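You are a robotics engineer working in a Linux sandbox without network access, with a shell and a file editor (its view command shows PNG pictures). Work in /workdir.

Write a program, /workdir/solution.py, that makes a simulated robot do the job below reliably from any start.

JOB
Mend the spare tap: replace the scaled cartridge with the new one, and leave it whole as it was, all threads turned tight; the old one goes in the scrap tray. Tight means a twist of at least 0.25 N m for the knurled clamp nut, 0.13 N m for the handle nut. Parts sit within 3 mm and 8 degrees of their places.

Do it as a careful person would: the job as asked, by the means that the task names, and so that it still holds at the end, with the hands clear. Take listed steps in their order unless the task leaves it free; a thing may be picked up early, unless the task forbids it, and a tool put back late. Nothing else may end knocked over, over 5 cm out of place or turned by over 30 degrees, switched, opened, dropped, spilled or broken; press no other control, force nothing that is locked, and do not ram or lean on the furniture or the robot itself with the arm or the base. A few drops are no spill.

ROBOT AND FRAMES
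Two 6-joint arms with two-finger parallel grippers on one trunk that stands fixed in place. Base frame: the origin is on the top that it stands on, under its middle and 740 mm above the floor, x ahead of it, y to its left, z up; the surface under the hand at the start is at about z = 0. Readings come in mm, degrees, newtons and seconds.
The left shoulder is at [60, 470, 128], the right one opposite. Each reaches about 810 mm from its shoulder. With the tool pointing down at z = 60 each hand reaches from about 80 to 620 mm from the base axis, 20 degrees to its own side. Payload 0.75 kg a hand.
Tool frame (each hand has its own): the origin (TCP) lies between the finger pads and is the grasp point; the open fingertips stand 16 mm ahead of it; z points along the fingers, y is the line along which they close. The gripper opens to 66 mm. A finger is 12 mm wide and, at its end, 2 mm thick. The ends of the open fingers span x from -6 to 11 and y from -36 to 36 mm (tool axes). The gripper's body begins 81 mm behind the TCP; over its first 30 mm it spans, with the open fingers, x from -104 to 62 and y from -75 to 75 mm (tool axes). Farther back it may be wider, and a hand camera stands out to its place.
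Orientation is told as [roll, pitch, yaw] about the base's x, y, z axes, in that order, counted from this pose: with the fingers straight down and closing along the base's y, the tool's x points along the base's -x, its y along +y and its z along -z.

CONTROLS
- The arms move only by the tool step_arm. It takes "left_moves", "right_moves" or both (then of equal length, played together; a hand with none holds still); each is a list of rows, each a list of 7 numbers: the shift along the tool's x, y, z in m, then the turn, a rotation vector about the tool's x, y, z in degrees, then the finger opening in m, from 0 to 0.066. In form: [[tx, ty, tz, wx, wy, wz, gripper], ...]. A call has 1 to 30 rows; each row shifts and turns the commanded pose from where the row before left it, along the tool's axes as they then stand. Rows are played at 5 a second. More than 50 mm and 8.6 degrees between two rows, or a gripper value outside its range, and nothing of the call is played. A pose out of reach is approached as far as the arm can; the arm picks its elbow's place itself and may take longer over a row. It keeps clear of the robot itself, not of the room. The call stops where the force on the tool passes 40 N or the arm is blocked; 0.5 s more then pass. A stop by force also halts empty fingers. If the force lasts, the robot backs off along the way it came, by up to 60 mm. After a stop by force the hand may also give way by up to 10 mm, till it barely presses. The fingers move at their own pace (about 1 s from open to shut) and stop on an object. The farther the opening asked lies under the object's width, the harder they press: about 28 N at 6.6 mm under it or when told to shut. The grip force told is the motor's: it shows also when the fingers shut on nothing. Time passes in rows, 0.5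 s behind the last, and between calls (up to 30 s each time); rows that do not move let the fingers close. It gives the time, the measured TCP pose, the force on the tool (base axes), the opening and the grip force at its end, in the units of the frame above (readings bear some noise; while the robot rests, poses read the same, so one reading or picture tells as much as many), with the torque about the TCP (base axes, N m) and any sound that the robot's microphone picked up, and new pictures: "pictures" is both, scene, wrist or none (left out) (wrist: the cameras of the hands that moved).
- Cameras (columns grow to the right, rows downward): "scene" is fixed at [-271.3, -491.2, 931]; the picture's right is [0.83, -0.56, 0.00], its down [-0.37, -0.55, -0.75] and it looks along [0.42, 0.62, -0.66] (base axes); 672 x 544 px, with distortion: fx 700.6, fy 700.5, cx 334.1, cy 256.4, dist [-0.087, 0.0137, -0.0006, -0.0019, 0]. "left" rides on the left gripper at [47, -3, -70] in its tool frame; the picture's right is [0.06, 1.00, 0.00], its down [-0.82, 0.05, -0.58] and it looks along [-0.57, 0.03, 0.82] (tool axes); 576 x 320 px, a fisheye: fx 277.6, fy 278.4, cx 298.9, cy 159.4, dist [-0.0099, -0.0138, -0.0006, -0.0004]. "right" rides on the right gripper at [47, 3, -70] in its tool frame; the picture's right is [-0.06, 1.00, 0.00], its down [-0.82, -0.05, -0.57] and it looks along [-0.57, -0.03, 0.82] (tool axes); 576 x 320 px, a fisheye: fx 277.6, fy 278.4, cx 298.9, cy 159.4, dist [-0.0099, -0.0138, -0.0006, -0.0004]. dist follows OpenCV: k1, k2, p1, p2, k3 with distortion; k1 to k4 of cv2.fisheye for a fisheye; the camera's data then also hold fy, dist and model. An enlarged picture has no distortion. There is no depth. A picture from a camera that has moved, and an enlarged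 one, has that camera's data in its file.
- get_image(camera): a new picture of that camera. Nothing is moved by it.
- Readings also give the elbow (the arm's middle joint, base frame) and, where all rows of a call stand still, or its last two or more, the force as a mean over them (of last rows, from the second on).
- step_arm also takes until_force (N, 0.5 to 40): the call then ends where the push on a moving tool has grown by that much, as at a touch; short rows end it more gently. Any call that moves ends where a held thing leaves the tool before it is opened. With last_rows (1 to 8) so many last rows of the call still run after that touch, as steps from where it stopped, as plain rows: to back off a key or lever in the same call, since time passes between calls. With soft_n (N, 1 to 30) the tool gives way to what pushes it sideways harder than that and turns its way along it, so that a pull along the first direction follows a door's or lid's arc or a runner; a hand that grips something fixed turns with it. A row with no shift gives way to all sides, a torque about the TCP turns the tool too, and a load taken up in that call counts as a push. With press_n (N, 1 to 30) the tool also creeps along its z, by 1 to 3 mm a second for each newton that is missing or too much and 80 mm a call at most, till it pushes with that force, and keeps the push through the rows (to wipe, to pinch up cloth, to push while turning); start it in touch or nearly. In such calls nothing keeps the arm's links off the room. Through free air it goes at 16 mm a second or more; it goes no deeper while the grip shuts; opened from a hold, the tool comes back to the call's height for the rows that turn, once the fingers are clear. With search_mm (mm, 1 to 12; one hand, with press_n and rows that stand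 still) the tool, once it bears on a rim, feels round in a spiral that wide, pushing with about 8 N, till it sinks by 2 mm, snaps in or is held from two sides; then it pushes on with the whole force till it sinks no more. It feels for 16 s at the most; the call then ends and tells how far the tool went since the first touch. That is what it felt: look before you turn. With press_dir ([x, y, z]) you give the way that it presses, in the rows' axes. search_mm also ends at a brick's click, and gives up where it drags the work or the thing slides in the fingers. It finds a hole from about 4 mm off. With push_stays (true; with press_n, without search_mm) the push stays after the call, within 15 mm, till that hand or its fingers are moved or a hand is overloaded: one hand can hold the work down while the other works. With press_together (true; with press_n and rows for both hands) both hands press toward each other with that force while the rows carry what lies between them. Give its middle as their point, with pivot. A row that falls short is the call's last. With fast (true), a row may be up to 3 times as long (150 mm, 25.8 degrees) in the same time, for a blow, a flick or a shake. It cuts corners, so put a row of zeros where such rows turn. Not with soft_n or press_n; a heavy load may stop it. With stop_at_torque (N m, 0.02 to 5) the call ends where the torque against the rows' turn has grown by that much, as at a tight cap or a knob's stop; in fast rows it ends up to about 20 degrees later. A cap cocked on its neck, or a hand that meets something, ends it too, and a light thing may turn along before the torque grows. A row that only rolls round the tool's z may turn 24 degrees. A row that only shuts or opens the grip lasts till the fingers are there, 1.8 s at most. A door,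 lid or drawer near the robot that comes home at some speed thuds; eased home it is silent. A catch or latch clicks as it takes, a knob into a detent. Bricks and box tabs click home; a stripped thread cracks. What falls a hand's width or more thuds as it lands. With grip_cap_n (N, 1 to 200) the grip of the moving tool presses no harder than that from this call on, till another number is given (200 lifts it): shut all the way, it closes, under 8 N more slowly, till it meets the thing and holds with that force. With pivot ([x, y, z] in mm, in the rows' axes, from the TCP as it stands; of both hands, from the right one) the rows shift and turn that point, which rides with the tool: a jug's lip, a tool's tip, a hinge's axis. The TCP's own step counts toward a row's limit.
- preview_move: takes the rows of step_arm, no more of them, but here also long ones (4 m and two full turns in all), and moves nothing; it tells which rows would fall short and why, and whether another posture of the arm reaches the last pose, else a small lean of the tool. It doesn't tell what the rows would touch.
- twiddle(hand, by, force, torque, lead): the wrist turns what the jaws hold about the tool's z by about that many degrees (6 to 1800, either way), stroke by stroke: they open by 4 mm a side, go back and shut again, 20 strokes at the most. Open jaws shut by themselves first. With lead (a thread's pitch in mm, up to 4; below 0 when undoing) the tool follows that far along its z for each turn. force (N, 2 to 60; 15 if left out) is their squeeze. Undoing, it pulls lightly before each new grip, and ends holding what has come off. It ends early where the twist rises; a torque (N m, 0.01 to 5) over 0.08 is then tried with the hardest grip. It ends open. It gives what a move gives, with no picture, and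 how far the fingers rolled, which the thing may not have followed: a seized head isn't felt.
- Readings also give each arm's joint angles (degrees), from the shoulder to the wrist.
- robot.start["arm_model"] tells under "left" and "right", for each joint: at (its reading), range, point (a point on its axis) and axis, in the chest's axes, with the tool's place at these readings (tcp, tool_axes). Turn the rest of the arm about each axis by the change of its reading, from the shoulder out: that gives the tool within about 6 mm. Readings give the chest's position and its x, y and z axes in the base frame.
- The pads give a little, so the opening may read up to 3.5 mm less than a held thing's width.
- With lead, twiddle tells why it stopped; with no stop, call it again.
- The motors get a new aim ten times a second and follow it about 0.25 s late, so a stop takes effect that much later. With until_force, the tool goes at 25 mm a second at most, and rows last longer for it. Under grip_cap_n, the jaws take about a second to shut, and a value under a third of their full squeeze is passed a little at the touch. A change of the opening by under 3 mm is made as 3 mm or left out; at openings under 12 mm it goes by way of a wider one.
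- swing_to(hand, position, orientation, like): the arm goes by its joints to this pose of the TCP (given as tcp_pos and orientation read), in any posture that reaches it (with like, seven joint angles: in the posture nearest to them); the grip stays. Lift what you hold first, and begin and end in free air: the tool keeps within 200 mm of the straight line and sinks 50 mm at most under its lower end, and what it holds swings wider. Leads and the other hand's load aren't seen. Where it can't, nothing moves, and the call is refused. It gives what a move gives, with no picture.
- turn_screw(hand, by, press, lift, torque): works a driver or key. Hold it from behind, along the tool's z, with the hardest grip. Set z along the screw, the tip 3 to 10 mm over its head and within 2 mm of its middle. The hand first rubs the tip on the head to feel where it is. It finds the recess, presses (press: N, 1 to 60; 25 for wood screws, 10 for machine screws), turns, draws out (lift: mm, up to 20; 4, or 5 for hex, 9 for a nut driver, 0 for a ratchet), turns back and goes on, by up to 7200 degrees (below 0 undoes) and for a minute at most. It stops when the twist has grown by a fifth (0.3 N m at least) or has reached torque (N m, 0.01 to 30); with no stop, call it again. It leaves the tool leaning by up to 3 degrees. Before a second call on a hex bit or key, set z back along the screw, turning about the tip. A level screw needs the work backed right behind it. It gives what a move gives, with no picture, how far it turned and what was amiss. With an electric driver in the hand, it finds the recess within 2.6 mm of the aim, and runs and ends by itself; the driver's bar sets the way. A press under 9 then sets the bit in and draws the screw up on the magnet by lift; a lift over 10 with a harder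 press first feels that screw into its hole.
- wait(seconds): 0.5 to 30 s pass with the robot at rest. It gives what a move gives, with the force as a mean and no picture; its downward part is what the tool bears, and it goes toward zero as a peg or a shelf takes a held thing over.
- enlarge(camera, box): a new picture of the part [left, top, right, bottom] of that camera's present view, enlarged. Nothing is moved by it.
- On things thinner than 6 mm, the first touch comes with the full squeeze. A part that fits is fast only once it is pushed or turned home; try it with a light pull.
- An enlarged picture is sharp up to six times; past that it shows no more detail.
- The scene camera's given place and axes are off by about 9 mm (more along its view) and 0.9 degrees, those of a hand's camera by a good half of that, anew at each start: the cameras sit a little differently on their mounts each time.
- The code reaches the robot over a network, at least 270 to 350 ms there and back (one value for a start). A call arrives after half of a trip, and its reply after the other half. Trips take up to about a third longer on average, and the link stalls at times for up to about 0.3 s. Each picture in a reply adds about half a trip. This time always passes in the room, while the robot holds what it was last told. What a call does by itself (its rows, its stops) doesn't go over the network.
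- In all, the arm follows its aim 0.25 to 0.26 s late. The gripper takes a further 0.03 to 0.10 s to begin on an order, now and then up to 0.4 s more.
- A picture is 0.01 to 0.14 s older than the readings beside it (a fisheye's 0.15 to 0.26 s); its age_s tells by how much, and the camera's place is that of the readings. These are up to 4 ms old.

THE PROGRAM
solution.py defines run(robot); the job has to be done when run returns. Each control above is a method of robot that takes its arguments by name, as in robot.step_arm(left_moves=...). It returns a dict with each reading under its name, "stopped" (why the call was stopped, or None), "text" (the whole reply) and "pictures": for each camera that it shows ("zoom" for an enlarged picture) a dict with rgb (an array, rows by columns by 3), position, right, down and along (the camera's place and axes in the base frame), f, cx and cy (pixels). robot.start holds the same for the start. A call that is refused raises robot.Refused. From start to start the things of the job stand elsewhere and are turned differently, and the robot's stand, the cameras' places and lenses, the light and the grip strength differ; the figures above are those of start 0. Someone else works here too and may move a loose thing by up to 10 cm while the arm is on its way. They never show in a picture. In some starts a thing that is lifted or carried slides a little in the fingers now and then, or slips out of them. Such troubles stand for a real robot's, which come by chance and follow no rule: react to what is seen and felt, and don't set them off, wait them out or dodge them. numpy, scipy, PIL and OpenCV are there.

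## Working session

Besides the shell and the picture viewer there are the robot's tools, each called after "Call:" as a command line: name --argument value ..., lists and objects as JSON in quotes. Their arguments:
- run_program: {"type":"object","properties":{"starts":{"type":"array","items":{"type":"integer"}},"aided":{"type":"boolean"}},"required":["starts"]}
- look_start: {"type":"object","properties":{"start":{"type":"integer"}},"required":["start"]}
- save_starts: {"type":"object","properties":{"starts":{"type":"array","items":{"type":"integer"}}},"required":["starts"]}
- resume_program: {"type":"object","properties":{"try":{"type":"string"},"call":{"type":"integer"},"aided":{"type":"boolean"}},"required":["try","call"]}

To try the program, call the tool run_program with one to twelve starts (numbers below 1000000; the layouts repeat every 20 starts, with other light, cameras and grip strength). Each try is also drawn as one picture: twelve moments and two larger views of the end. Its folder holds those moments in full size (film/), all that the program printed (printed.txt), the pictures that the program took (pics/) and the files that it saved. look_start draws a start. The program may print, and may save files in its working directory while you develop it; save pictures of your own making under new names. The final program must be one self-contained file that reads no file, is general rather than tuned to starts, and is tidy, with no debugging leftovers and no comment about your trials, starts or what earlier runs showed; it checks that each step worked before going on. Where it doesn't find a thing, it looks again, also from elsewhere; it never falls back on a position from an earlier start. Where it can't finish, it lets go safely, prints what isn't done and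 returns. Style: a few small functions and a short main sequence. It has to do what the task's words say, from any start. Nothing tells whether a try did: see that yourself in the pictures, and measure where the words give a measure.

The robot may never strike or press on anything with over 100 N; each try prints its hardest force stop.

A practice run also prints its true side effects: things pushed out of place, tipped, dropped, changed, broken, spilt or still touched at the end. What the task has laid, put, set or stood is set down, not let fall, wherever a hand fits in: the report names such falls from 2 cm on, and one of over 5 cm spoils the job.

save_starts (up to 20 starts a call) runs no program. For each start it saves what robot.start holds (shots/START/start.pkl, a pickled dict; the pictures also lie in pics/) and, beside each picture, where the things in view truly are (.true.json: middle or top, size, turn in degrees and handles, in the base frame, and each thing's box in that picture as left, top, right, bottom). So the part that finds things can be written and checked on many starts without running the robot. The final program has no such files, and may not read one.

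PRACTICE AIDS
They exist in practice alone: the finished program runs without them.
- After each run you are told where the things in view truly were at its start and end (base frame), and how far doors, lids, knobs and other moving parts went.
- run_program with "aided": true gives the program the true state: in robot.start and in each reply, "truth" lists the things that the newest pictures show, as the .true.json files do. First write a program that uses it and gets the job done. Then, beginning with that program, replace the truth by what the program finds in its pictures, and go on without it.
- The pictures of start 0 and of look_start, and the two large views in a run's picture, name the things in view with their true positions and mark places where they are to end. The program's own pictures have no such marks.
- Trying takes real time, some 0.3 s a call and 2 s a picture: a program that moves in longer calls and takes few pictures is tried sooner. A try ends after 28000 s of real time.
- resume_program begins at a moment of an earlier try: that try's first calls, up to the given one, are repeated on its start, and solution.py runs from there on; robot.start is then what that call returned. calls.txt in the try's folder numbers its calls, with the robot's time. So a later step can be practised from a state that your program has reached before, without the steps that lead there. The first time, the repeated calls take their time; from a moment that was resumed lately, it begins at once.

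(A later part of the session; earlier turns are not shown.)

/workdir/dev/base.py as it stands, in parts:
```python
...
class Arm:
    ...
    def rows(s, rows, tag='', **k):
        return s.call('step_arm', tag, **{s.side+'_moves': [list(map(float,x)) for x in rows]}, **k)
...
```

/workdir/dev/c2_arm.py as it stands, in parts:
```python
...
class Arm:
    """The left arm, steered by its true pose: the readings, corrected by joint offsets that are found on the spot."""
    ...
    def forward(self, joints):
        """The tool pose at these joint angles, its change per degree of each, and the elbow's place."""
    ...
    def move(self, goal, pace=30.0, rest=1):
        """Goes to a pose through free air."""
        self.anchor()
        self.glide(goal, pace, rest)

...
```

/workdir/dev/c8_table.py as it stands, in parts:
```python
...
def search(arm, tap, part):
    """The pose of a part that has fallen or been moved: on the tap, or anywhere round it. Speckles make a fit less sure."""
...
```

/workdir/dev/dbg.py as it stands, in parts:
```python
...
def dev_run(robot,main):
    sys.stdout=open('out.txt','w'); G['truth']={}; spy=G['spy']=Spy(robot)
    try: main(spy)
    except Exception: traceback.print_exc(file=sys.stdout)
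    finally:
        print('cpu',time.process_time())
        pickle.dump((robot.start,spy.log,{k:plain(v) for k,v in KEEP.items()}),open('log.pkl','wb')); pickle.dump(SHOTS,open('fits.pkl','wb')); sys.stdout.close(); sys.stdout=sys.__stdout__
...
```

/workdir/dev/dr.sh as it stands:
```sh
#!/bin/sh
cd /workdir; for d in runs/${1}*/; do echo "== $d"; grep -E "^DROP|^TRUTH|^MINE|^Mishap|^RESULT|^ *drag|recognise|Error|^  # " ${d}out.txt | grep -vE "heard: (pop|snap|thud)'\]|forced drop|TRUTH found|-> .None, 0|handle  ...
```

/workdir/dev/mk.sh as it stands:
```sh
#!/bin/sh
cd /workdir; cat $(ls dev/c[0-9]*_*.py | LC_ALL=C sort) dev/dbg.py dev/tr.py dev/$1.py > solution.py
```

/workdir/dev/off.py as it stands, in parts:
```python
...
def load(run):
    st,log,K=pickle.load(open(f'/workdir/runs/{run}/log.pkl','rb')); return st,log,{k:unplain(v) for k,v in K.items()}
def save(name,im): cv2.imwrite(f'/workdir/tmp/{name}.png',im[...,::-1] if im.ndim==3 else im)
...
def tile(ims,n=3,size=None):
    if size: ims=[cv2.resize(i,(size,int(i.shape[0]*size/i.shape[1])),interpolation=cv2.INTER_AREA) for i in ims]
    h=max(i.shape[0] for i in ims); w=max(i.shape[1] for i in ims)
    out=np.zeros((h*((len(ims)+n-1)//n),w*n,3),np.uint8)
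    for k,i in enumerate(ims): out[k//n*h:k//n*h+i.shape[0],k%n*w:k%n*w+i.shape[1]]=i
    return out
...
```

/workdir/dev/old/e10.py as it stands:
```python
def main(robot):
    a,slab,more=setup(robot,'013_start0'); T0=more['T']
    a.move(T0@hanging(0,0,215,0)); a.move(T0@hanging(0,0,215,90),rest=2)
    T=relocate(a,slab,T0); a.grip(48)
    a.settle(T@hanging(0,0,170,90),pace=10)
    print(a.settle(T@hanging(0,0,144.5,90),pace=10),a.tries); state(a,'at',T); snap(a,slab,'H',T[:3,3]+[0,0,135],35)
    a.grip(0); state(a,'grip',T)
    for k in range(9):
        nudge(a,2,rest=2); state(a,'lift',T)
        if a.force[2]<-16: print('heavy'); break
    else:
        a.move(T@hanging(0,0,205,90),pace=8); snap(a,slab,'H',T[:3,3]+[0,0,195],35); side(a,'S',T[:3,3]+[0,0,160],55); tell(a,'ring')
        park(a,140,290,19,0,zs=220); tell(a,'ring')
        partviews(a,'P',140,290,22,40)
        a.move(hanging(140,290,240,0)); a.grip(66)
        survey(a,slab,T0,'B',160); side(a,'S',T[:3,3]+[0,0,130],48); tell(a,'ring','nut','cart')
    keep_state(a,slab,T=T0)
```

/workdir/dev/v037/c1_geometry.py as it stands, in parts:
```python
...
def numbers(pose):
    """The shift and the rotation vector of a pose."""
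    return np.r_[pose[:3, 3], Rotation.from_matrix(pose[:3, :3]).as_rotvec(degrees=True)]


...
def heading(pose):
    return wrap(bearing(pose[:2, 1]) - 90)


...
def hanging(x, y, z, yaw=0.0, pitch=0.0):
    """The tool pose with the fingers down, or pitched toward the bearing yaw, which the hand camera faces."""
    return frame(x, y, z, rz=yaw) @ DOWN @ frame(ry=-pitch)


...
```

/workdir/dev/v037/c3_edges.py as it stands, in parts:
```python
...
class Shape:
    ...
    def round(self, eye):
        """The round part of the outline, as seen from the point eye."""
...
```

```bash
cd /workdir && cat dev/off.py dev/e10.py; sh dev/dr.sh 042_start40 | grep -v "so far" | cut -c1-220 | awk '!/out of reach/ || c++<3' | head -70
```

```text
import sys,pickle,glob,os
ns={}
src=''.join(open(f).read() for f in sorted(glob.glob('/workdir/dev/c[0-9]*_*.py')))
exec(compile(src,'core','exec'),globals())
np.set_printoptions(precision=2, suppress=True, linewidth=160)
def unplain(v):
    if isinstance(v,tuple) and len(v)==4 and isinstance(v[0],str) and v[0]=='View': return View(v[1],v[2],v[3])
    if isinstance(v,list): return [unplain(x) for x in v]
    return v
def load(run):
    st,log,K=pickle.load(open(f'/workdir/runs/{run}/log.pkl','rb')); return st,log,{k:unplain(v) for k,v in K.items()}
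def save(name,im): cv2.imwrite(f'/workdir/tmp/{name}.png',im[...,::-1] if im.ndim==3 else im)
class Fake:
    def __init__(s,st): s.start=st
def tile(ims,n=3,size=None):
    if size: ims=[cv2.resize(i,(size,int(i.shape[0]*size/i.shape[1])),interpolation=cv2.INTER_AREA) for i in ims]
    h=max(i.shape[0] for i in ims); w=max(i.shape[1] for i in ims)
    out=np.zeros((h*((len(ims)+n-1)//n),w*n,3),np.uint8)
    for k,i in enumerate(ims): out[k//n*h:k//n*h+i.shape[0],k%n*w:k%n*w+i.shape[1]]=i
    return out
def field(v):
    if not hasattr(v,'fld'):
        s=tones(v); gx,gy=cv2.Sobel(s,-1,1,0)/8,cv2.Sobel(s,-1,0,1)/8
        xx,yy,xy=(gx*gx).sum(2),(gy*gy).sum(2),(gx*gy).sum(2)
        v.fld=np.dstack([xx-yy,2*xy])/(xx+yy+0.02**2)[...,None]
    return v.fld
def circ(r,z,n=90):
    t=np.linspace(0,2*np.pi,n,endpoint=False)[:,None]+[0,0.002]
    return np.dstack([r*np.cos(t),r*np.sin(t),np.full(t.shape,float(z))])
def cscore(V,T,r,z):
    s=0
    for v in V:
        p,n,ins=across(v,apply(T,circ(r,z))); d=np.c_[n[:,0]**2-n[:,1]**2,2*n[:,0]*n[:,1]]
        s+=np.mean((sample(field(v),p[None])[0]*d).sum(1)*ins)
    return s/len(V)
def peaks(V,T,rs,zs,n=12):
    S=np.array([[cscore(V,T,r,z) for r in rs] for z in zs]).astype(np.float32)
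    m=(S==cv2.dilate(S,np.ones((7,5))))
    out=sorted([(round(float(S[i,j]),2),round(float(rs[j]),2),round(float(zs[i]),2)) for i,j in zip(*np.nonzero(m))],reverse=True)[:n]
    return out,S
def draw(v,pieces,col=(0,255,0),im=None):
    im=v.rgb.copy() if im is None else im
    for p in v.project(pieces[:,0]):
        if abs(p).max()<5000: im[max(0,int(round(p[1]))):int(round(p[1]))+1,max(0,int(round(p[0]))):int(round(p[0]))+1]=col; cv2.circle(im,tuple(int(round(c)) for c in p),1,col,-1)
    return im
def overlay(v,shape,pose,col=(0,255,0)):
    im=v.rgb.copy()
    for p in v.project(apply(pose,shape.whole(apply(inv(pose),v.pose[:3,3])))[:,0]):
        if abs(p).max()<5000: cv2.circle(im,tuple(int(round(c)) for c in p),1,col,-1)
    return im
def fits(run):
    out=[]
    for name,vs,guess,about,spans,spread,pose,share in pickle.load(open(glob.glob(f'/workdir/runs/{run}*/fits.pkl')[0],'rb')):
        out.append(dict(name=name,views=[View({**v[1],'rgb':cv2.imdecode(v[1]['rgb'],1)},v[2],v[3]) for v in vs],guess=guess,about=about,spans=spans,spread=spread,pose=pose,share=share))
    return out
job=run
def main(robot):
    traces(); job(robot)
def run(robot): dev_run(robot,main)
== runs/042_start40/
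RESULT 0 True n 135
DROP at -189 13 n 136
TRUTH fell handle [-158  13  9.] tilt 8 yaw 178.0
~0.61@147 
MINE found handle [-157.94 9.48 10.82] tilt 9 yaw -1
RESULT 1 True n 164
DROP at -163 22 n 166
TRUTH fell handle [-172  124  10.] tilt 177 yaw -80.0
~0.77@189 
MINE found handle [-173.6 121.6 12.36] tilt 177 yaw -81
 # 196 step_arm ["left hand out of reach, approached as far as the arm can: row 3 (row 3: the arm would meet t
 # 197 step_arm ["left hand out of reach, approached as far as the arm can: row 1 (row 1: the arm would meet t
 # 198 step_arm ["left hand out of reach, approached as far as the arm can: row 1 (row 1: the arm would meet t
Mishap: the handle is not in the fingers.
~0.71@240 
MINE found handle [-173.88 122.29 11.71] tilt 177 yaw -80
Mishap: the handle is not in the fingers.
~0.67@291 
MINE found handle [-173.46 122  12.27] tilt 178 yaw -81
Mishap: the handle is not in the fingers.
 # 339 step_arm ['the left upper arm leant on something, up to 37 N', 'stopped in row 12 (left hand): the arm 
Mishap: the arm was stopped (stopped in row 12 (left hand): the arm was blocked).
 # 348 step_arm ['the left upper arm leant on something, up to 45 N', 'stopped in row 12 (left hand): the arm 
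Mishap: the arm was stopped (stopped in row 12 (left hand): the arm was blocked (upper arm on something outsid
 # 357 step_arm ['the left upper arm leant on something, up to 39 N', 'stopped in row 12 (left hand): the arm 
Mishap: the arm was stopped (stopped in row 12 (left hand): the arm was blocked (upper arm on something outsid
RESULT 2 False
RESULT 0 True n 471
DROP at -133 3 n 472
TRUTH fell clamp nut [-138  9  11.] tilt 0 yaw -43.0
~0.70@482 
MINE found clamp nut [-136.99 8.3 14.11] tilt 1 yaw -1
RESULT 1 True n 502
DROP at -60 -5 n 504
TRUTH fell clamp nut [-61  -5  44.] tilt 0 yaw -63.0
~0.61@519 
MINE found clamp nut [-60.45 -5.18 45.88] tilt 1 yaw -1
MINE aim clamp nut [-135  15  10.65] tilt 0 yaw -180
TRUTH set clamp nut [-134  17  11.] tilt 0 yaw -30.0
RESULT 2 True n 560
DROP at -94 3 n 562
TRUTH fell clamp nut [-94  -7  11.] tilt 0 yaw 122.0
~0.63@577 
MINE found clamp nut [-93.02 -7.56 12.87] tilt 0 yaw -3
MINE aim clamp nut [-135  15  10.65] tilt 0 yaw 120
TRUTH set clamp nut [-132  16  11.] tilt 0 yaw 63.0
RESULT 3 True n 621
MINE aim clamp nut [-135  15  10.65] tilt 0 yaw -15
TRUTH set clamp nut [-133  17  11.] tilt 0 yaw -72.0
```

```bash
cd /workdir && cat > tmp/q1.py <<'EOF'
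exec(open('/workdir/dev/off.py').read())
run=sys.argv[1]; a0,b0=int(sys.argv[2]),int(sys.argv[3])
st,log,K=load(run)
T=K['T0']; print('tap',T[:3,3],heading(T))
for i in range(a0-1,b0):
    n,k,r=log[i]
    if 'left_tcp_pos' in r and n=='step_arm':
        print(i+1,len(k['left_moves']),'tcp',r['left_tcp_pos'],'ori',r['left_orientation'],'J',r['left_joint angles'],'el',r['left_elbow'],'F',r['left_contact_force'],(r['stopped'] or '')[:40])
EOF
python3 tmp/q1.py 042_start40 190 198; python3 tmp/q1.py 042_start40 334 340; grep -m2 "out of reach" runs/042_start40/out.txt | cut -c1-500; python3 - <<'EOF'
import pickle
st=pickle.load(open('/workdir/shots/0/start.pkl','rb'))
print(st['arm_model']['left'])
EOF
```

```text
tap [279.94 207.61  -0.74] 0.08648526890488029
191 12 tcp [54.0, 279.2, 227.3] ori [-3.4, 15.7, -142.0] J [100.0, -23.1, 0.0, 114.6, -8.1, 102.4, -42.3] el [71.2, 532.1, 426.9] F [0.2, -1.1, 3.1] 
192 8 tcp [53.5, 318.3, 76.6] ori [-2.8, 17.1, -141.8] J [103.3, -20.8, 0.0, 143.6, -8.7, 72.7, -34.3] el [71.9, 520.0, 430.0] F [0.3, -0.7, 3.3] 
194 2 tcp [53.6, 318.7, 76.3] ori [-2.8, 17.1, -141.8] J [103.3, -20.8, 0.0, 143.7, -8.7, 72.7, -34.3] el [71.9, 520.0, 430.0] F [0.7, 0.1, 2.4] 
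195 2 tcp [55.7, 317.2, 74.4] ori [-3.6, 17.7, -140.6] J [102.1, -19.4, 0.0, 143.2, -8.4, 72.7, -34.3] el [69.0, 512.9, 430.9] F [1.4, 4.5, -1.5] 
196 6 tcp [60.2, 319.8, 51.0] ori [-3.3, 17.6, -140.2] J [101.1, -16.7, 0.0, 146.4, -9.2, 66.6, -33.8] el [66.1, 498.9, 432.1] F [0.5, -0.9, 3.4] 
197 4 tcp [60.2, 319.8, 50.7] ori [-3.3, 17.6, -140.2] J [101.1, -16.7, 0.0, 146.4, -9.2, 66.5, -33.7] el [66.1, 497.9, 432.9] F [-1.1, -0.7, 3.0] 
198 4 tcp [60.3, 320.0, 50.6] ori [-3.4, 17.7, -140.2] J [101.1, -16.7, 0.0, 146.4, -9.2, 66.5, -33.7] el [66.1, 497.9, 432.9] F [-0.3, -0.2, 3.1] 
tap [279.94 207.61  -0.74] 0.08648526890488029
334 7 tcp [59.8, 294.9, 302.1] ori [-5.0, 18.7, -142.1] J [99.9, -22.8, 0.0, 100.8, -9.9, 119.1, -44.9] el [71.1, 531.1, 427.9] F [0.0, 3.5, -5.3] 
335 30 tcp [80.1, 265.1, 302.8] ori [4.5, -3.1, 28.6] J [85.3, -23.7, 0.0, 99.2, -1.0, 109.8, 113.7] el [55.0, 535.9, 427.0] F [-0.6, -0.9, -2.5] 
336 12 tcp [88.5, 254.1, 303.1] ori [2.2, -1.0, 85.3] J [80.8, -24.0, 0.0, 99.2, 2.0, 106.2, 166.6] el [49.1, 537.0, 425.9] F [0.4, -4.9, 4.4] 
339 30 tcp [144.2, 332.4, 268.2] ori [3.8, 2.4, 20.8] J [56.6, -34.0, 0.0, 113.0, 1.6, 105.2, 77.6] el [-4.9, 569.2, 410.0] F [-1.0, 3.4, -3.5] stopped in row 12 (left hand): the arm w
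  # 196 step_arm ["left hand out of reach, approached as far as the arm can: row 3 (row 3: the arm would meet the robot's body; short by 6.0 mm and 0.0 degrees)"]
  # 197 step_arm ["left hand out of reach, approached as far as the arm can: row 1 (row 1: the arm would meet the robot's body; short by 8.0 mm and 0.0 degrees)"]
{'at': [1.55, -14.67, 0.0, 93.29, -0.11, 102.22, 1.54], 'range': [[-175.0, 175.0], [-104.0, 70.0], [0.0, 0.0], [2.0, 178.0], [-175.0, 175.0], [-105.0, 126.0], [-175.0, 175.0]], 'point': [[60.0, 470.0, -48.0], [60.0, 470.0, 0.0], [60.0, 470.0, 0.0], [41.6, 470.5, 305.3], [237.6, 465.2, 344.8], [335.6, 462.5, 364.5], [334.1, 462.8, 259.8]], 'axis': [[0.0, 0.0, -1.0], [0.0271, 0.9996, 0.0], [0.0, 0.0, 0.0], [0.0271, 0.9996, 0.0], [-0.98, 0.0266, -0.1973], [0.0267, 0.9996, 0.0019], [0.0146, -0.0023, 0.9999]], 'slides': [False, False, False, False, False, False, False], 'tcp': [332.8, 463.0, 164.8], 'tool_axes': [[-0.9999, -0.001, 0.0138], [-0.0009, 1.0, 0.0023], [-0.0138, 0.0023, -0.9999]]}
```

```bash
cd /workdir && grep -h "upper arm\|blocked\|would meet" runs/0[34]*/out.txt | sed -E 's/[0-9]+/N/g' | cut -c1-200 | sort | uniq -c | sort -rn | head; grep -l "upper arm" runs/0[34]*/out.txt; grep -l "would meet" runs/*/out.txt
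```

```text
     93   # N step_arm ["left hand out of reach, approached as far as the arm can: row N (row N: the arm would meet the robot's body; short by N.N mm and N.N degrees)"]
      6   set_down RAISES Trouble('the arm was stopped (stopped in row N (left hand): the arm was blocked (upper arm on something outside); the commanded pose is now the measured one)') n N
      5 Trying again: the arm was stopped (stopped in row N (left hand): the arm was blocked (upper arm on something outside); the commanded pose is now the measured one).
      5 <run_path>.Trouble: the arm was stopped (stopped in row N (left hand): the arm was blocked (upper arm on something outside); the commanded pose is now the measured one)
      5  pick_up RAISES Trouble('the arm was stopped (stopped in row N (left hand): the arm was blocked (upper arm on something outside); the commanded pose is now the measured one)') n N
      4   # N step_arm ['the left upper arm leant on something, up to N N', 'hardest press of base, trunk or arm so far: N N', 'stops so far: N', 'stopped in row N (left hand): the arm was blocked (upper arm 
      3 Mishap: the arm was stopped (stopped in row N (left hand): the arm was blocked (upper arm on something outside); the commanded pose is now the measured one).
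      3   # N step_arm ['the left upper arm leant on something, up to N N', 'stopped in row N (left hand): the arm was blocked (upper arm on something outside); the commanded pose is now the measured one']
      2  search RAISES Trouble('the arm was stopped (stopped in row N (left hand): the arm was blocked (upper arm on something outside); the commanded pose is now the measured one)') n N
      2   # N step_arm ['the left upper arm leant on something, up to N N', 'hardest press of base, trunk or arm so far: N N', 'stops so far: N']
runs/032_start12/out.txt
runs/032_start13/out.txt
runs/032_start14/out.txt
runs/032_start4/out.txt
runs/032_start5/out.txt
runs/042_start40/out.txt
runs/042_start42/out.txt
runs/042_start40/out.txt
```

```bash
cd /workdir && sh dev/dr.sh 042_start42 | grep -v "so far" | head -32;  sh dev/dr.sh 042_start45 | grep -v "so far" | head -24; python3 tmp/q1.py 042_start45 178 182
```

```text
== runs/042_start42/
RESULT 0 True n 129
DROP at -96 6 n 130
TRUTH fell handle [-133  57  9.] tilt 8 yaw -102.0
~0.30@145 ~0.59@152 
MINE found handle [-131.41 57.3 11.71] tilt 7 yaw 77
RESULT 1 True n 167
DROP at -23 11 n 170
TRUTH fell handle [-120  81  9.] tilt 8 yaw 147.0
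~0.29@185 ~0.67@200 
MINE found handle [-119.85 79.98 9.78] tilt 7 yaw -34
RESULT 2 True n 214
DROP at -136 16 n 216
TRUTH fell handle [-135  -36  14.] tilt 90 yaw 163.0
~0.73@234 
MINE found handle [-132.43 -36.1 12.49] tilt 90 yaw 73
MINE aim handle [-150  -20  35.56] tilt 32 yaw 30
Mishap: the handle could not be set down.
MINE aim handle [-210  0  35.56] tilt 32 yaw 15
 # 266 step_arm ['the left upper arm leant on something, up to 47 N', 'stopped in row 8 (left hand): the arm w
Mishap: the arm was stopped (stopped in row 8 (left hand): the arm was blocked (upper arm on something outside
Mishap: a pose is out of reach.
RESULT 3 False
== runs/042_start45/
RESULT 0 True n 137
DROP at -33 14 n 138
TRUTH fell handle [-227  165  14.] tilt 90 yaw 44.0
~0.31@153 ~0.15@180 
 # 181 step_arm ['stopped in row 16 (left hand): the force on the tool passed its limit at 57 N (the readings 
Mishap the arm was stopped (stopped in row 16 (left hand): the force on the tool passed its limit at 57 N (the
Mishap: row 16 steps farther than a row can; nothing moved.
Mishap: row 12 steps farther than a row can; nothing moved.
RESULT 1 False
tap [267.83 205.37  -0.16] 0.04392897096931847
178 9 tcp [17.6, 494.9, 226.0] ori [-1.7, 2.4, -88.9] J [-155.6, -62.9, 0.0, 131.8, 1.5, 108.5, 116.0] el [278.8, 370.8, 318.0] F [-2.3, 1.5, 2.8] 
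181 30 tcp [20.1, 580.9, 238.6] ori [-2.0, 0.1, -168.7] J [-110.4, -47.8, 0.0, 125.3, 0.4, 100.5, 81.0] el [123.9, 299.1, 373.9] F [0.7, 1.0, 0.9] stopped in row 16 (left hand): the force
```

```bash
cd /workdir && python3 tmp/q1.py 042_start45 152 181 | cut -c1-200; awk '/^DROP at -136/{f=1} f' runs/042_start42/out.txt | grep -v "so far" | cut -c1-170 | sed -n 8,45p
```

```text
tap [267.83 205.37  -0.16] 0.04392897096931847
154 26 tcp [188.1, 247.0, 227.2] ori [-1.9, 0.4, 1.0] J [59.1, -20.2, 0.0, 110.8, 1.4, 88.0, 60.0] el [35.0, 511.0, 430.1] F [3.2, -3.6, 2.7] 
157 12 tcp [212.0, 202.0, 223.2] ori [-0.3, 1.8, 61.5] J [59.5, -10.4, 0.0, 102.5, 1.4, 86.7, 121.0] el [61.9, 466.0, 433.9] F [-2.3, 4.6, -1.9] 
160 14 tcp [175.8, 198.3, 280.8] ori [-2.0, 10.2, 0.9] J [60.3, -9.8, 0.0, 91.5, 10.1, 101.3, 63.0] el [64.2, 463.1, 434.0] F [-2.7, 4.1, -4.3] 
162 19 tcp [185.0, 238.1, 280.3] ori [-0.5, -3.1, -89.0] J [60.2, -19.0, 0.0, 99.7, 1.9, 96.9, -28.5] el [40.0, 505.9, 431.1] F [1.4, -4.6, 3.3] 
164 10 tcp [328.3, 73.9, 224.7] ori [-0.8, -1.5, -62.8] J [55.5, 24.2, 0.0, 56.8, 1.0, 97.6, -7.2] el [160.0, 323.9, 377.0] F [-5.9, 7.0, -5.0] 
167 7 tcp [403.2, 85.1, 222.6] ori [-0.3, -1.4, -93.0] J [47.8, 36.5, 0.0, 36.3, 1.2, 106.4, -44.8] el [212.0, 301.9, 333.9] F [-9.1, 8.6, -5.5] 
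170 12 tcp [342.0, 347.2, 276.5] ori [0.2, -1.7, -88.8] J [22.6, -9.8, 0.0, 91.7, 1.4, 97.2, -66.1] el [66.9, 467.1, 434.2] F [5.7, -3.3, 2.0] 
172 30 tcp [193.1, 300.2, 285.0] ori [-0.5, 2.5, 91.1] J [50.8, -27.5, 0.0, 105.4, 1.2, 99.7, 142.1] el [6.0, 536.0, 422.0] F [1.9, -2.1, 2.9] 
174 13 tcp [-114.9, 276.2, 226.0] ori [1.0, 1.9, 31.8] J [130.9, -19.5, 0.0, 110.5, 1.5, 87.5, 162.7] el [89.0, 503.0, 431.0] F [0.9, 0.9, -0.1] 
177 30 tcp [48.0, 558.5, 228.3] ori [-1.6, 2.8, -134.3] J [-100.9, -54.8, 0.0, 129.6, 1.5, 102.2, 125.1] el [99.9, 263.2, 350.1] F [-1.1, 1.7, 2.6] 
178 9 tcp [17.6, 494.9, 226.0] ori [-1.7, 2.4, -88.9] J [-155.6, -62.9, 0.0, 131.8, 1.5, 108.5, 116.0] el [278.8, 370.8, 318.0] F [-2.3, 1.5, 2.8] 
181 30 tcp [20.1, 580.9, 238.6] ori [-2.0, 0.1, -168.7] J [-110.4, -47.8, 0.0, 125.3, 0.4, 100.5, 81.0] el [123.9, 299.1, 373.9] F [0.7, 1.0, 0.9] stopped in row 16 (left hand): the force
MINE  found handle [-132.43  -36.1    12.49] tilt 90 yaw 73
TRUTH found handle [-135.  -36.   14.] tilt 90 yaw 163.0
 way_up -> ([220.12 148.54  17.15 -60.85  71.41  51.13], [-13.    69.    14.7   69.28  69.28  69.28], False) n 235 t 538
  fit 10 handle off [ 0.03 -0.48  0.21 -0.17 -0.3  -0.02] share 0.67
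  fit 11 handle off [-0.99 -1.11  6.94  3.85 11.76 -0.06] share 0.47
 close_on -> None n 243 t 562
    fit 12 handle off [  7.17  -0.45 -17.19  -0.06  -4.02  -2.5 ] share 0.41
    fit 13 handle off [  4.16   0.35 -19.14  -0.82 -10.12   1.77] share 0.48
  inspect handle -> True n 247 t 570
 lift handle [-13.    69.    14.7   69.28  69.28  69.28] -> None n 247 t 570
MINE  aim handle [-150.    -20.     35.56] tilt 32 yaw 30
    fit 14 handle off [ 2.02  0.18 -2.61 -0.73  0.98  1.3 ] share 0.51
  inspect handle -> True n 251 t 590
  sink -> 5.40 n 256 t 598
    fit 15 handle off [-1.39  0.08  3.   -1.75  0.9   0.26] share 0.60
  inspect handle -> True n 257 t 598
  set_down RAISES Trouble('the handle could not be set down') n 257
 pick_up RAISES Trouble('the handle could not be set down') n 257
Mishap: the handle could not be set down.
TROUBLE n 257 p [-161.74   -3.69   57.39] tilt [57.38 15.61] yaw -142.6 F [-0.8  2.2 10.7] M [-0.47 -0.11 -0.04] w 8.8 dz 0.84
   truth {'name': 'new cartridge', 'centre': [136.0, 37.0, 41.0], 'yaw': -163.0, 'tilt': 0, 'foot_top_z': [0.0, 81.0]}
   truth {'name': 'tap handle', 'centre': [179.0, 165.0, 33.0], 'yaw': -157.0, 'tilt': 28, 'foot_top_z': [-2.0, 68.0]}
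   truth {'name': 'dome cover', 'centre': [320.0, 203.0, 117.0], 'yaw': 180.0, 'tilt': 0, 'foot_top_z': [92.0, 143.0]}
   truth {'name': 'handle nut', 'centre': [333.0, 493.0, 9.0], 'yaw': -97.0, 'tilt': 0, 'foot_top_z': [0.0, 18.0]}
   truth {'name': 'scaled cartridge', 'centre': [320.0, 205.0, 132.0], 'yaw': -180.0, 'tilt': 0, 'foot_top_z': [92.0, 173.0]}
   truth {'name': 'spare tap body', 'centre': [320.0, 243.0, 58.0], 'yaw': 180.0, 'tilt': 0, 'foot_top_z': [0.0, 116.0]}
   truth {'name': 'scrap tray', 'centre': [327.0, -46.0, 11.0], 'yaw': -112.0, 'tilt': 0, 'foot_top_z': [0.0, 22.0]}
   truth {'name': 'carbon cartridge', 'centre': [255.0, -282.0, 50.0], 'yaw': -90.0, 'tilt': 0, 'foot_top_z': [0.0, 100.0]}
   truth {'name': 'sediment cartridge', 'centre': [355.0, -282.0, 50.0], 'yaw': -90.0, 'tilt': 0, 'foot_top_z': [0.0, 100.0]}
   truth {'name': 'mineral cartridge', 'centre': [455.0, -282.0, 50.0], 'yaw': -90.0, 'tilt': 0, 'foot_top_z': [0.0, 100.0]}
STATE trouble1 call 258
 loosen -> True n 263 t 606
MINE  aim handle [-210.      0.     35.56] tilt 32 yaw 15
  # 266 step_arm ['the left upper arm leant on something, up to 47 N', 'stopped in row 8 (left hand): the arm was blocked (upper arm on something outside); the commanded 
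  set_down RAISES Trouble('the arm was stopped (stopped in row 8 (left hand): the arm was blocked (upper arm on something outside); the commanded pose is now the measured
 empty_hand RAISES Trouble('the arm was stopped (stopped in row 8 (left hand): the arm was blocked (upper arm on something outside); the commanded pose is now the measure
Mishap: the arm was stopped (stopped in row 8 (left hand): the arm was blocked (upper arm on something outside); the commanded pose is now the measured one).
TROUBLE n 266 p [-173.65    9.49  217.74] tilt [54.4  18.69] yaw -148.1 F [ 1.1 -3.9 -2.8] M [ 0.1  -0.1   0.15] w 8.0 dz 0.00
```

```bash
cd /workdir && sh dev/dr.sh 042_start47 | grep -v "so far" | head -60; sh dev/dr.sh 042_start46 | grep -v "so far" | head -36; python3 - <<'EOF'
exec(open('/workdir/dev/off.py').read())
import glob
for d in sorted(glob.glob('runs/035_*'))[:12]:
    st,log,K=pickle.load(open(d+'/log.pkl','rb'))
    J=np.array([r['left_joint angles'] for n,k,r in log if 'left_joint angles' in r]); P=np.array([r['left_tcp_pos'] for n,k,r in log if 'left_tcp_pos' in r])
    print(d,J.min(0),J.max(0),norm(P[:,:2]-[60,470],axis=1).min().round())
EOF
```

```text
== runs/042_start47/
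RESULT 0 True n 134
DROP at -169 9 n 135
TRUTH fell handle [-117  -32  14.] tilt 90 yaw -26.0
~0.20@145 ~0.57@154 
MINE found handle [-118.91 -30.75 16.46] tilt 90 yaw -116
~0.63@187 
MINE found handle [-119.57 -31.84 15.08] tilt 90 yaw -115
 drag handle -> None n 188
~0.27@209 ~0.58@217 
MINE found handle [-121.87 -36.95 15.98] tilt 90 yaw -112
 drag handle -> None n 218
~0.58@254 
MINE found handle [-121.18 -38.81 15.14] tilt 90 yaw -112
 drag handle -> None n 255
~0.57@284 
MINE found handle [-120.5 -40.27 15.82] tilt 90 yaw -112
 drag handle -> None n 285
~0.53@322 
MINE found handle [-119.57 -42.72 15.11] tilt 90 yaw -112
 drag handle -> None n 323
~0.37@348 ~0.63@356 
MINE found handle [-121.76 -49.06 15.17] tilt 90 yaw -112
 drag handle -> None n 357
Mishap: the handle does not lie still.
~0.47@367 ~0.59@375 
MINE found handle [-121.9 -49.51 15.77] tilt 90 yaw -112
~0.64@399 
MINE found handle [-137.33 -52.06 16.52] tilt 90 yaw -111
 drag handle -> None n 400
~0.56@433 
MINE found handle [-140  -55.27 17.26] tilt 89 yaw -111
 drag handle -> None n 434
~0.65@473 
MINE found handle [-143.43 -57.73 16.52] tilt 90 yaw -110
 drag handle -> None n 474
~0.57@503 
MINE found handle [-105.44 -63.06 13.14] tilt 90 yaw -116
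 drag handle -> None n 504
~0.60@534 
MINE found handle [-110.49 -80.05 11.14] tilt 177 yaw -118
 drag handle -> None n 535
Mishap: the handle does not lie still.
~0.63@545 
MINE found handle [-111.13 -81.39 13.84] tilt 175 yaw -118
MINE aim handle [-150  -20  10.42] tilt 178 yaw 15
TRUTH set handle [-152  -22  10.] tilt 177 yaw 17.0
Mishap: the handle is not where it was.
~0.65@604 
MINE found handle [-170.65 53.83 12.09] tilt 176 yaw 17
MINE aim handle [-150  -20  42.3] tilt 44 yaw 60
TRUTH set handle [-171  -10  9.] tilt 8 yaw -132.0
~0.68@655 
MINE found handle [-170.52 -9.83 10.3 ] tilt 8 yaw 48
RESULT 1 True n 664
MINE aim handle [-205  25  8.74] tilt 8 yaw -40
TRUTH set handle [-205  23  9.] tilt 8 yaw 140.0
RESULT 0 True n 822
DROP at -106 14 n 823
TRUTH fell clamp nut [-101  4  11.] tilt 0 yaw -35.0
== runs/042_start46/
Mishap: the tap was not recognised.
RESULT 0 True n 212
DROP at -134 15 n 213
TRUTH fell handle [-117  9  9.] tilt 8 yaw -147.0
~0.54@224 
MINE found handle [-116.14 7.27 11.33] tilt 8 yaw 34
MINE aim handle [-205  25  8.74] tilt 8 yaw -40
TRUTH set handle [-203  23  9.] tilt 8 yaw 139.0
RESULT 1 True n 276
DROP at -133 26 n 278
TRUTH fell handle [-100  40  10.] tilt 177 yaw -16.0
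~0.71@288 
MINE found handle [-100.97 39.28 12.12] tilt 176 yaw -16
MINE aim handle [-150  -20  10.42] tilt 178 yaw 45
TRUTH set handle [-153  -19  10.] tilt 177 yaw 43.0
Mishap: the handle is not where it was.
~0.57@342 
MINE found handle [-151.37 -20.56 12.52] tilt 179 yaw 45
MINE aim handle [-150  -20  35.56] tilt 32 yaw 45
TRUTH set handle [-164  -13  9.] tilt 8 yaw -135.0
~0.65@391 
MINE found handle [-162.48 -14.36 11.7 ] tilt 7 yaw 46
RESULT 2 True n 411
DROP at -152 20 n 414
TRUTH fell handle [-91  117  10.] tilt 177 yaw 144.0
~0.63@435 
MINE found handle [-90.7 117.18 12.79] tilt 176 yaw 144
MINE aim handle [-150  -20  35.56] tilt 32 yaw 45
TRUTH set handle [-162  -9  9.] tilt 8 yaw -140.0
~0.65@486 
MINE found handle [-160.77 -10.07 11.38] tilt 8 yaw 40
RESULT 3 True n 503
MINE aim handle [-205  25  8.74] tilt 8 yaw -40
TRUTH set handle [-204  25  9.] tilt 8 yaw 140.0
RESULT 0 True n 641
runs/035_start20 [ -18.9  -31.     0.    59.5  -26.2   46.1 -162.2] [ 89.9  27.9   0.  148.1  31.7 110.4 159.1] 191.0
runs/035_start24 [  -3.1  -31.9    0.    29.8  -11.4   46.5 -164.5] [ 82.6  39.9   0.  148.5  16.7 113.8 160.8] 189.0
runs/035_start26 [  -4.5  -32.3    0.    29.   -11.    43.3 -160.3] [ 83.   39.5   0.  149.5  18.2 116.7 160.9] 191.0
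runs/035_start30 [ -16.2  -21.7    0.    29.6  -11.7   46.9 -169.1] [ 66.   39.8   0.  138.3  28.  113.4 159.4] 241.0
runs/035_start32 [  -5.4  -32.6    0.    32.7  -10.8   44.2 -162.4] [ 81.   39.6   0.  149.4  18.9 116.4 160.6] 189.0
runs/035_start33 [  -3.9  -32.7    0.    28.5  -11.3   43.7 -164. ] [ 78.9  40.2   0.  147.9  19.4 114.5 157.4] 189.0
runs/035_start34 [ -19.9  -33.5    0.    27.7  -11.5   43.2 -164.1] [ 97.7  40.7   0.  149.9  22.  111.5 162.2] 186.0
runs/035_start35 [  -3.5  -31.8    0.    26.8  -11.3   44.6 -169.5] [ 83.8  41.6   0.  148.7  16.6 116.1 158.8] 190.0
runs/035_start36 [ -19.7  -33.4    0.    60.7  -10.9   39.7 -164.4] [ 79.4  17.9   0.  150.1  22.5 112.5 160.1] 189.0
runs/035_start37 [  -4.2  -35.1    0.    40.   -11.6   43.3 -161.4] [ 79.3  35.1   0.  152.1  16.3 116.9 160.3] 188.0
runs/035_start38 [  -4.4  -33.     0.    47.3  -59.4   29.8 -158.5] [ 93.   34.2   0.  149.8  30.4 116.5 163. ] 191.0
runs/035_start39 [  -4.6  -32.9    0.    47.4  -21.1   32.9 -162.6] [ 82.7  30.5   0.  149.7  17.5 117.2 160.9] 190.0
```

```bash
cd /workdir && grep -n "fit\|Mishap\|way_up" runs/042_start47/out.txt | awk '/Mishap: the handle is not where/{print p3; print p2; print p1; print} {p3=p2; p2=p1; p1=$0}' | cut -c1-160; grep -n "fit\|Mishap\|way_up" runs/042_start46/out.txt | awk '/Mishap/{print p5; print p4; print p3; print p2; print p1; print} {p5=p4; p4=p3; p3=p2; p2=p1; p1=$0}' | cut -c1-160; grep -n "fit\|Mishap\|way_up" runs/042_start43/out.txt | awk '/Mishap/{print p3; print p2; print p1; print} {p3=p2; p2=p1; p1=$0}' | cut -c1-160
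```

```text
198:  fit 15 handle off [ 0.02 -0.    0.   -0.    0.    0.04] share 0.00
199:  fit 16 handle off [ 0.6   0.13  0.01  0.   -0.02 -0.07] share 0.00
200:  fit 17 handle off [ 0.02 -0.    0.   -0.    0.    0.04] share 0.00
202:Mishap: the handle is not where it was.


2:fit_mount -> True n 5 t 5
3: fit 0 tap off [ -3.83 -50.64  -0.82   0.05   0.02  -0.31] share 0.55
7: fit 1 tap off [-0.09  0.11 -0.39  0.   -0.   -0.  ] share 0.33
8:Mishap: the tap was not recognised.
7: fit 1 tap off [-0.09  0.11 -0.39  0.   -0.   -0.  ] share 0.33
8:Mishap: the tap was not recognised.
10:fit_mount -> True n 38 t 96
11: fit 2 tap off [ -4.21 -35.58  -1.01   0.01  -0.03  -0.16] share 0.58
15: fit 3 tap off [ 0.09  0.22  1.07 -0.   -0.   -0.  ] share 0.35
16:Mishap: the tap was not recognised.
110: way_up -> ([143.58 110.64  17.46 -68.45 165.58  -2.51], [  0.  -0.  -3.  -0.   0. 105.], False) n 328 t 703
111:  fit 20 handle off [ 0.24 -1.17  0.53  0.4  -0.52 -2.83] share 0.30
112:  fit 21 handle off [ 1.6  -2.44 -0.03  0.08  0.09 -1.74] share 0.33
113:  fit 22 handle off [ 0.24 -1.17  0.53  0.4  -0.52 -2.83] share 0.30
114:  fit 23 handle off [-0.11 -1.67  0.21  0.   -0.29 -5.65] share 0.26
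116:Mishap: the handle is not where it was.
243:  fit 35 clamp nut off [-5.92 -4.69 -0.02  0.16 -0.02 -0.  ] share 0.14
244:  fit 36 clamp nut off [-14.14  -2.81   0.16   0.37   0.03  -0.  ] share 0.14
245:  fit 37 clamp nut off [-13.13  -3.79   0.09   0.23   0.03   0.  ] share 0.16
247:Mishap: the clamp nut is not where it was.
```

```bash
cd /workdir && rm -f tmp/a.png && python3 - <<'EOF'
exec(open('/workdir/dev/off.py').read())
ims=[cv2.imread(f)[...,::-1] for f in ['runs/042_start47/fit014.jpg','runs/042_start46/fit001.jpg','runs/042_start46/fit003.jpg','runs/042_start46/fit020.jpg','runs/042_start43/fit035.jpg','runs/042_start46/fit005.jpg']]
save('a',tile(ims,3,480))
EOF
sed -n 185,202p runs/042_start47/out.txt | cut -c1-160; sed -n 228,252p runs/042_start43/out.txt | cut -c1-160
```

```text
 way_up -> ([ 167.32   83.51   26.42 -151.82  -91.08    5.77], [  0.  -0.  -3.  -0.   0. 105.], False) n 546 t 1285
  fit 11 handle off [ 0.3  -0.52 -0.05  0.25  0.35  0.3 ] share 0.40
  fit 12 handle off [ 1.13 -0.46 -0.56 -0.39  0.17  0.37] share 0.40
 close_on -> None n 555 t 1317
 lift handle [  0.  -0.  -3.  -0.   0. 105.] -> None n 556 t 1319
MINE  aim handle [-150.    -20.     10.42] tilt 178 yaw 15
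    fit 13 handle off [0.17 0.2  5.33 0.11 0.94 0.14] share 0.57
  inspect handle -> True n 560 t 1330
  sink -> -1.48 n 577 t 1354
 set_down -> None n 581 t 1361
TRUTH set handle [-152.  -22.   10.] tilt 177 yaw 17.0
 way_up -> ([165.77  94.83  20.34 -23.43 177.98  -4.44], [-0. -0. -3. -0.  0. 75.], False) n 582 t 1361
  fit 14 handle off [ 0.6   0.13  0.01  0.   -0.02 -0.07] share 0.00
  fit 15 handle off [ 0.02 -0.    0.   -0.    0.    0.04] share 0.00
  fit 16 handle off [ 0.6   0.13  0.01  0.   -0.02 -0.07] share 0.00
  fit 17 handle off [ 0.02 -0.    0.   -0.    0.    0.04] share 0.00
 pick_up RAISES Trouble('the handle is not where it was') n 586
Mishap: the handle is not where it was.
 close_on -> None n 578 t 1188
 lift clamp nut [-13.   0.  15.   0.  90.   0.] -> None n 579 t 1190
MINE  aim clamp nut [-150.    -20.     24.29] tilt 45 yaw -45
    fit 33 clamp nut off [ 1.22  0.24  2.81 -0.    0.04 -0.  ] share 0.73
  inspect clamp nut -> True n 583 t 1201
  sink -> 0.02 n 591 t 1212
 set_down -> None n 595 t 1219
TRUTH set clamp nut [-160.  -10.   11.] tilt 0 yaw 165.0
  recognise clamp nut [111.36 132.36   0.     0.     0.     0.  ] (., .) (., .) -> ([102.92 142.65   1.98   0.54   0.38  -0.1 ], 0.46) n 603 t 1235
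  recognise clamp nut [104.51 147.     0.     0.     0.     0.  ] (., .) (., .) -> ([103.03 142.6    2.27   0.26   0.58  -0.33], 0.61) n 611 t 1258
 search clamp nut -> [103.03 142.6    2.27   0.26   0.58  -0.33] n 611 t 1258
MINE  found clamp nut [-158.93  -11.66   13.37] tilt 1 yaw 0
TRUTH found clamp nut [-160.  -10.   11.] tilt 0 yaw 165.0
 way_up -> ([103.03 142.6    2.27   0.4    0.5   29.67], [   0.      0.     25.    127.28 -127.28   -0.  ], True) n 612 t 1258
  fit 34 clamp nut off [-3.13 -3.26  0.06  0.15 -0.05 -0.  ] share 0.10
  fit 35 clamp nut off [-5.92 -4.69 -0.02  0.16 -0.02 -0.  ] share 0.14
  fit 36 clamp nut off [-14.14  -2.81   0.16   0.37   0.03  -0.  ] share 0.14
  fit 37 clamp nut off [-13.13  -3.79   0.09   0.23   0.03   0.  ] share 0.16
 pick_up RAISES Trouble('the clamp nut is not where it was') n 615
Mishap: the clamp nut is not where it was.
TROUBLE n 615 p [-155.15  -14.72   77.87] tilt [ 0.4  -0.29] yaw 120.3 F [-0.1 -0.1  3. ] M [ 0.26  0.01 -0.04] w 66.0 dz 0.15
   truth {'name': 'new cartridge', 'centre': [224.0, -13.0, 41.0], 'yaw': -42.0, 'tilt': 0, 'foot_top_z': [0.0, 81.0]}
   truth {'name': 'stop ring', 'centre': [255.0, 398.0, 5.0], 'yaw': 90.0, 'tilt': 0, 'foot_top_z': [0.0, 10.0]}
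   truth {'name': 'tap handle', 'centre': [67.0, 181.0, 9.0], 'yaw': 144.0, 'tilt': 7, 'foot_top_z': [-9.0, 26.0]}
   truth {'name': 'knurled clamp nut', 'centre': [91.0, 94.0, 11.0], 'yaw': 167.0, 'tilt': 0, 'foot_top_z': [0.0, 21.0]}
```

View /workdir/tmp/a.png

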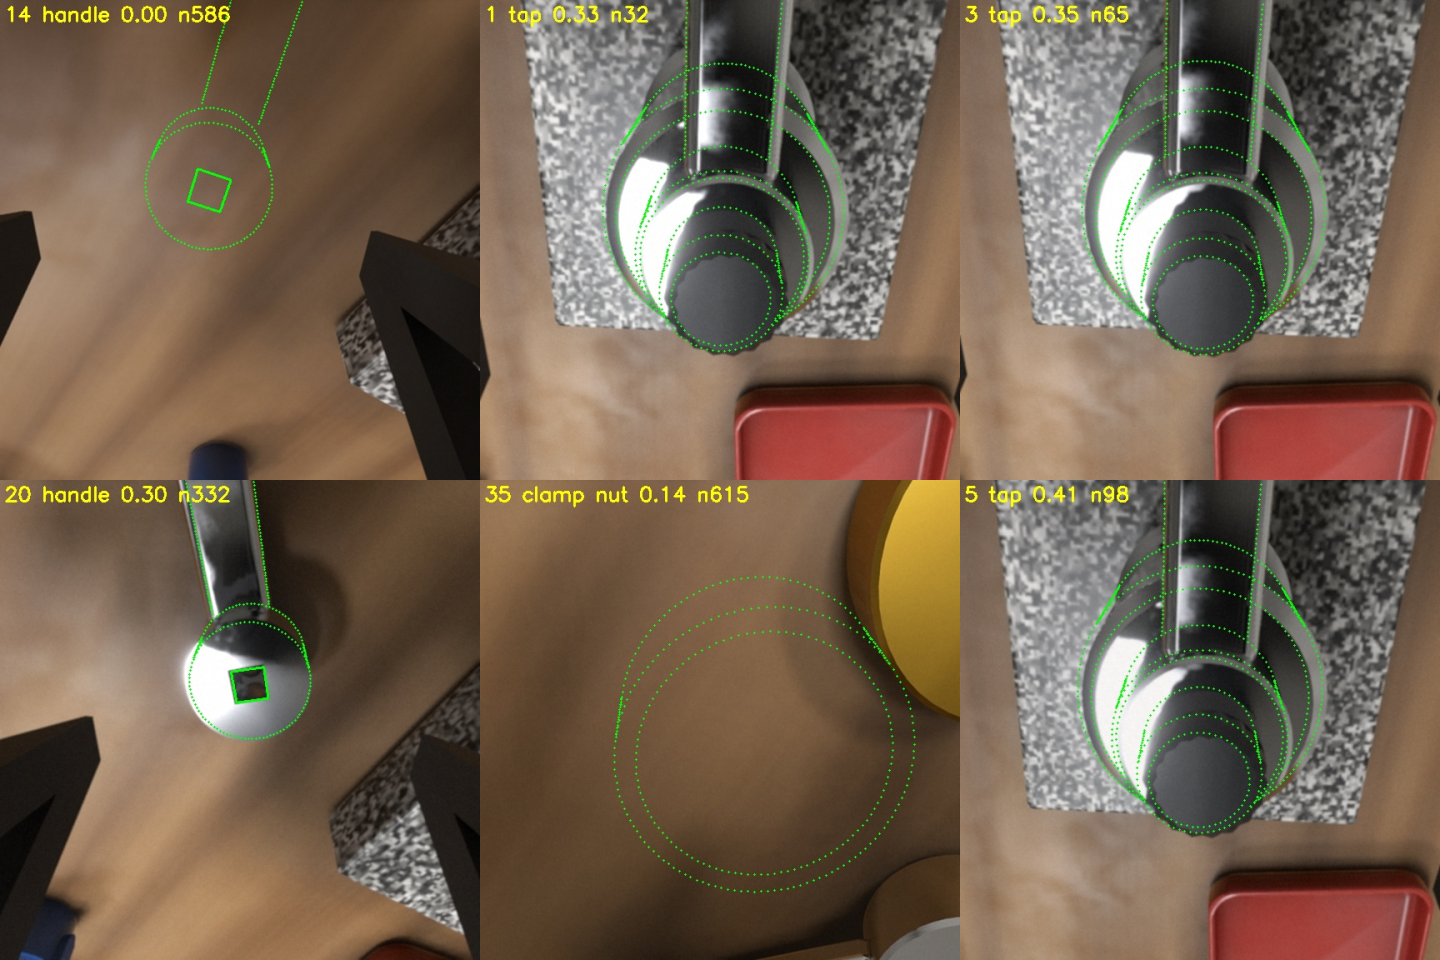

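```bash
cd /workdir && python3 tmp/q1.py 042_start47 156 176 | cut -c1-200 | awk '{print $1,$2,$4,$5,$6,$8,$9,$10,$(NF-2),$(NF-1),$NF}' | tail -12; grep -h "fit [0-9]* tap" runs/0[34][0-9]_*/out.txt | awk '{print $2%2, $NF}' | sort | uniq -c | awk '{printf "%s:%s(%s) ",$2,$3,$1}'
```

```text
163 2 [166.5, 127.0, 54.1] [-2.4, 2.3, 77.5] [-0.4, -1.2, 3.1]
164 2 [166.0, 127.2, 53.0] [-2.4, 2.3, 77.5] [1.3, -0.3, 2.1]
165 2 [166.4, 127.0, 51.4] [-2.4, 2.2, 77.5] [0.1, -1.0, 2.7]
166 2 [166.3, 126.4, 50.2] [-2.4, 2.3, 77.5] [-1.1, -0.7, 3.1]
167 2 [166.6, 126.2, 49.0] [-2.4, 2.3, 77.5] [-0.3, -0.3, 2.8]
168 2 [166.6, 126.1, 48.5] [-2.4, 2.3, 77.5] [0.3, -0.8, 6.8]
169 2 [166.4, 125.9, 48.5] [-2.5, 2.4, 77.5] [-0.2, -0.5, 12.0]
170 11 [118.8, 127.2, 43.6] [-2.0, 2.1, 77.6] [0.8, -6.8, -1.6]
171 6 [118.8, 127.4, 93.2] [-2.0, 1.8, 77.7] [0.4, -0.8, -3.3]
172 2 [118.4, 126.7, 95.0] [-1.9, 2.1, 77.7] [0.7, -2.1, -2.2]
173 10 [117.7, 127.6, 224.7] [-1.9, 1.9, 78.2] [-0.6, -0.3, -2.8]
174 5 [131.7, 59.9, 227.9] [-2.9, 3.0, 74.0] [-0.7, 7.8, -4.3]
0:0.30(1) 0:0.55(1) 0:0.56(1) 0:0.58(3) 0:0.59(3) 0:0.60(4) 0:0.61(2) 0:0.62(2) 0:0.63(6) 0:0.64(8) 0:0.65(6) 0:0.66(6) 0:0.67(6) 0:0.68(2) 0:0.70(6) 0:0.71(4) 1:0.28(1) 1:0.33(1) 1:0.35(2) 1:0.36(1) 1:0.37(1) 1:0.38(4) 1:0.39(3) 1:0.40(3) 1:0.41(8) 1:0.42(4) 1:0.43(7) 1:0.44(2) 1:0.45(5) 1:0.46(6) 1:0.47(4) 1:0.48(5) 1:0.49(4) 
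```

```bash
cd /workdir && cat tmp/ed.py && cat > dev/e15.py <<'EOF'
def main(robot):
    a=Arm(robot)
    a.move(hanging(60,230,120,0))
    for z in (30,110):
      for pitch in (0,25,45,-25):
        out=[]
        for yaw in range(-225,60,30):
            cur=a.forward(a.aim)[0]; rows=[]
            for r in range(260,110,-5):
                g=hanging(60,470-r,z,yaw,pitch); s=numbers(inv(cur)@g); cur=g
                rows.append([*(s[:3]/1000).tolist(),*s[3:].tolist(),0.066])
            t=robot.r.preview_move(left_moves=rows)['text']
            if not out: print(t[:900])
            import re
            m=re.search(r'row (\d+): ([^;]*)',t)
            out.append('%d:%s'%(yaw,(str(265-5*int(m.group(1)))+('B' if 'body' in m.group(2) else 'o')) if m else '-'))
        print('RES',z,pitch,out)
def run(robot): dev_run(robot,main)
EOF
sh dev/mk.sh e15
```

```text
def sub(f,a,b,n=1):
    f='/workdir/dev/'+f; s=open(f).read(); assert s.count(a)>=1,(f,a); assert n!=1 or s.count(a)==1,(f,a,s.count(a)); open(f,'w').write(s.replace(a,b))
def between(f,a,b,new):
    f='/workdir/dev/'+f; s=open(f).read(); i=s.index(a); j=s.index(b,i) if b else len(s); open(f,'w').write(s[:i]+new+s[j:])
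```

Call:
run_program --starts '[0]'

```text
start 0: the program ran to its end; ended at 0 s after 0 calls; force stops 0; side effects: none; picture: runs/043_start0/film.png
truly, at the start (base frame, mm): new cartridge middle [69.0, 69.0, 41.0], turned -1.0 degrees; tap handle middle [270.0, 237.0, 154.0], turned -180.0 degrees; dome cover middle [270.0, 202.0, 117.0], turned 180.0 degrees; handle nut middle [270.0, 203.0, 174.0], turned -180.0 degrees; scrap top [287.0, -13.0, 4.0], turned 125.0 degrees; water filter base middle [270.0, -518.0, 34.0], turned -90.0 degrees; housing seal middle [405.0, -427.0, 19.0], turned -90.0 degrees; housing seal middle [405.0, -517.0, 19.0], turned -90.0 degrees; sediment cartridge middle [305.0, -282.0, 50.0], turned -90.0 degrees; seal rest middle [405.0, -517.0, 8.0], turned -90.0 degrees; carbon cartridge middle [205.0, -282.0, 50.0], turned -90.0 degrees; mineral cartridge middle [405.0, -282.0, 50.0], turned -90.0 degrees; housing seal middle [405.0, -607.0, 19.0], turned -90.0 degrees; spare tap body middle [270.0, 243.0, 58.0], turned 180.0 degrees; leaflet middle [576.0, -517.0, 133.0], turned -90.0 degrees; flow knob middle [325.0, -203.0, 13.0], turned -90.0 degrees
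truly, at the end (base frame, mm): new cartridge middle [69.0, 69.0, 41.0], turned -1.0 degrees; tap handle middle [270.0, 237.0, 154.0], turned -180.0 degrees; dome cover middle [270.0, 202.0, 117.0], turned 180.0 degrees; handle nut middle [270.0, 203.0, 174.0], turned -180.0 degrees; scrap top [287.0, -13.0, 4.0], turned 125.0 degrees; water filter base middle [270.0, -518.0, 34.0], turned -90.0 degrees; housing seal middle [405.0, -427.0, 19.0], turned -90.0 degrees; housing seal middle [405.0, -517.0, 19.0], turned -90.0 degrees; sediment cartridge middle [305.0, -282.0, 50.0], turned -90.0 degrees; seal rest middle [405.0, -517.0, 8.0], turned -90.0 degrees; carbon cartridge middle [205.0, -282.0, 50.0], turned -90.0 degrees; mineral cartridge middle [405.0, -282.0, 50.0], turned -90.0 degrees; housing seal middle [405.0, -607.0, 19.0], turned -90.0 degrees; spare tap body middle [270.0, 243.0, 58.0], turned 180.0 degrees; leaflet middle [576.0, -517.0, 133.0], turned -90.0 degrees; flow knob middle [325.0, -203.0, 13.0], turned -90.0 degrees
```

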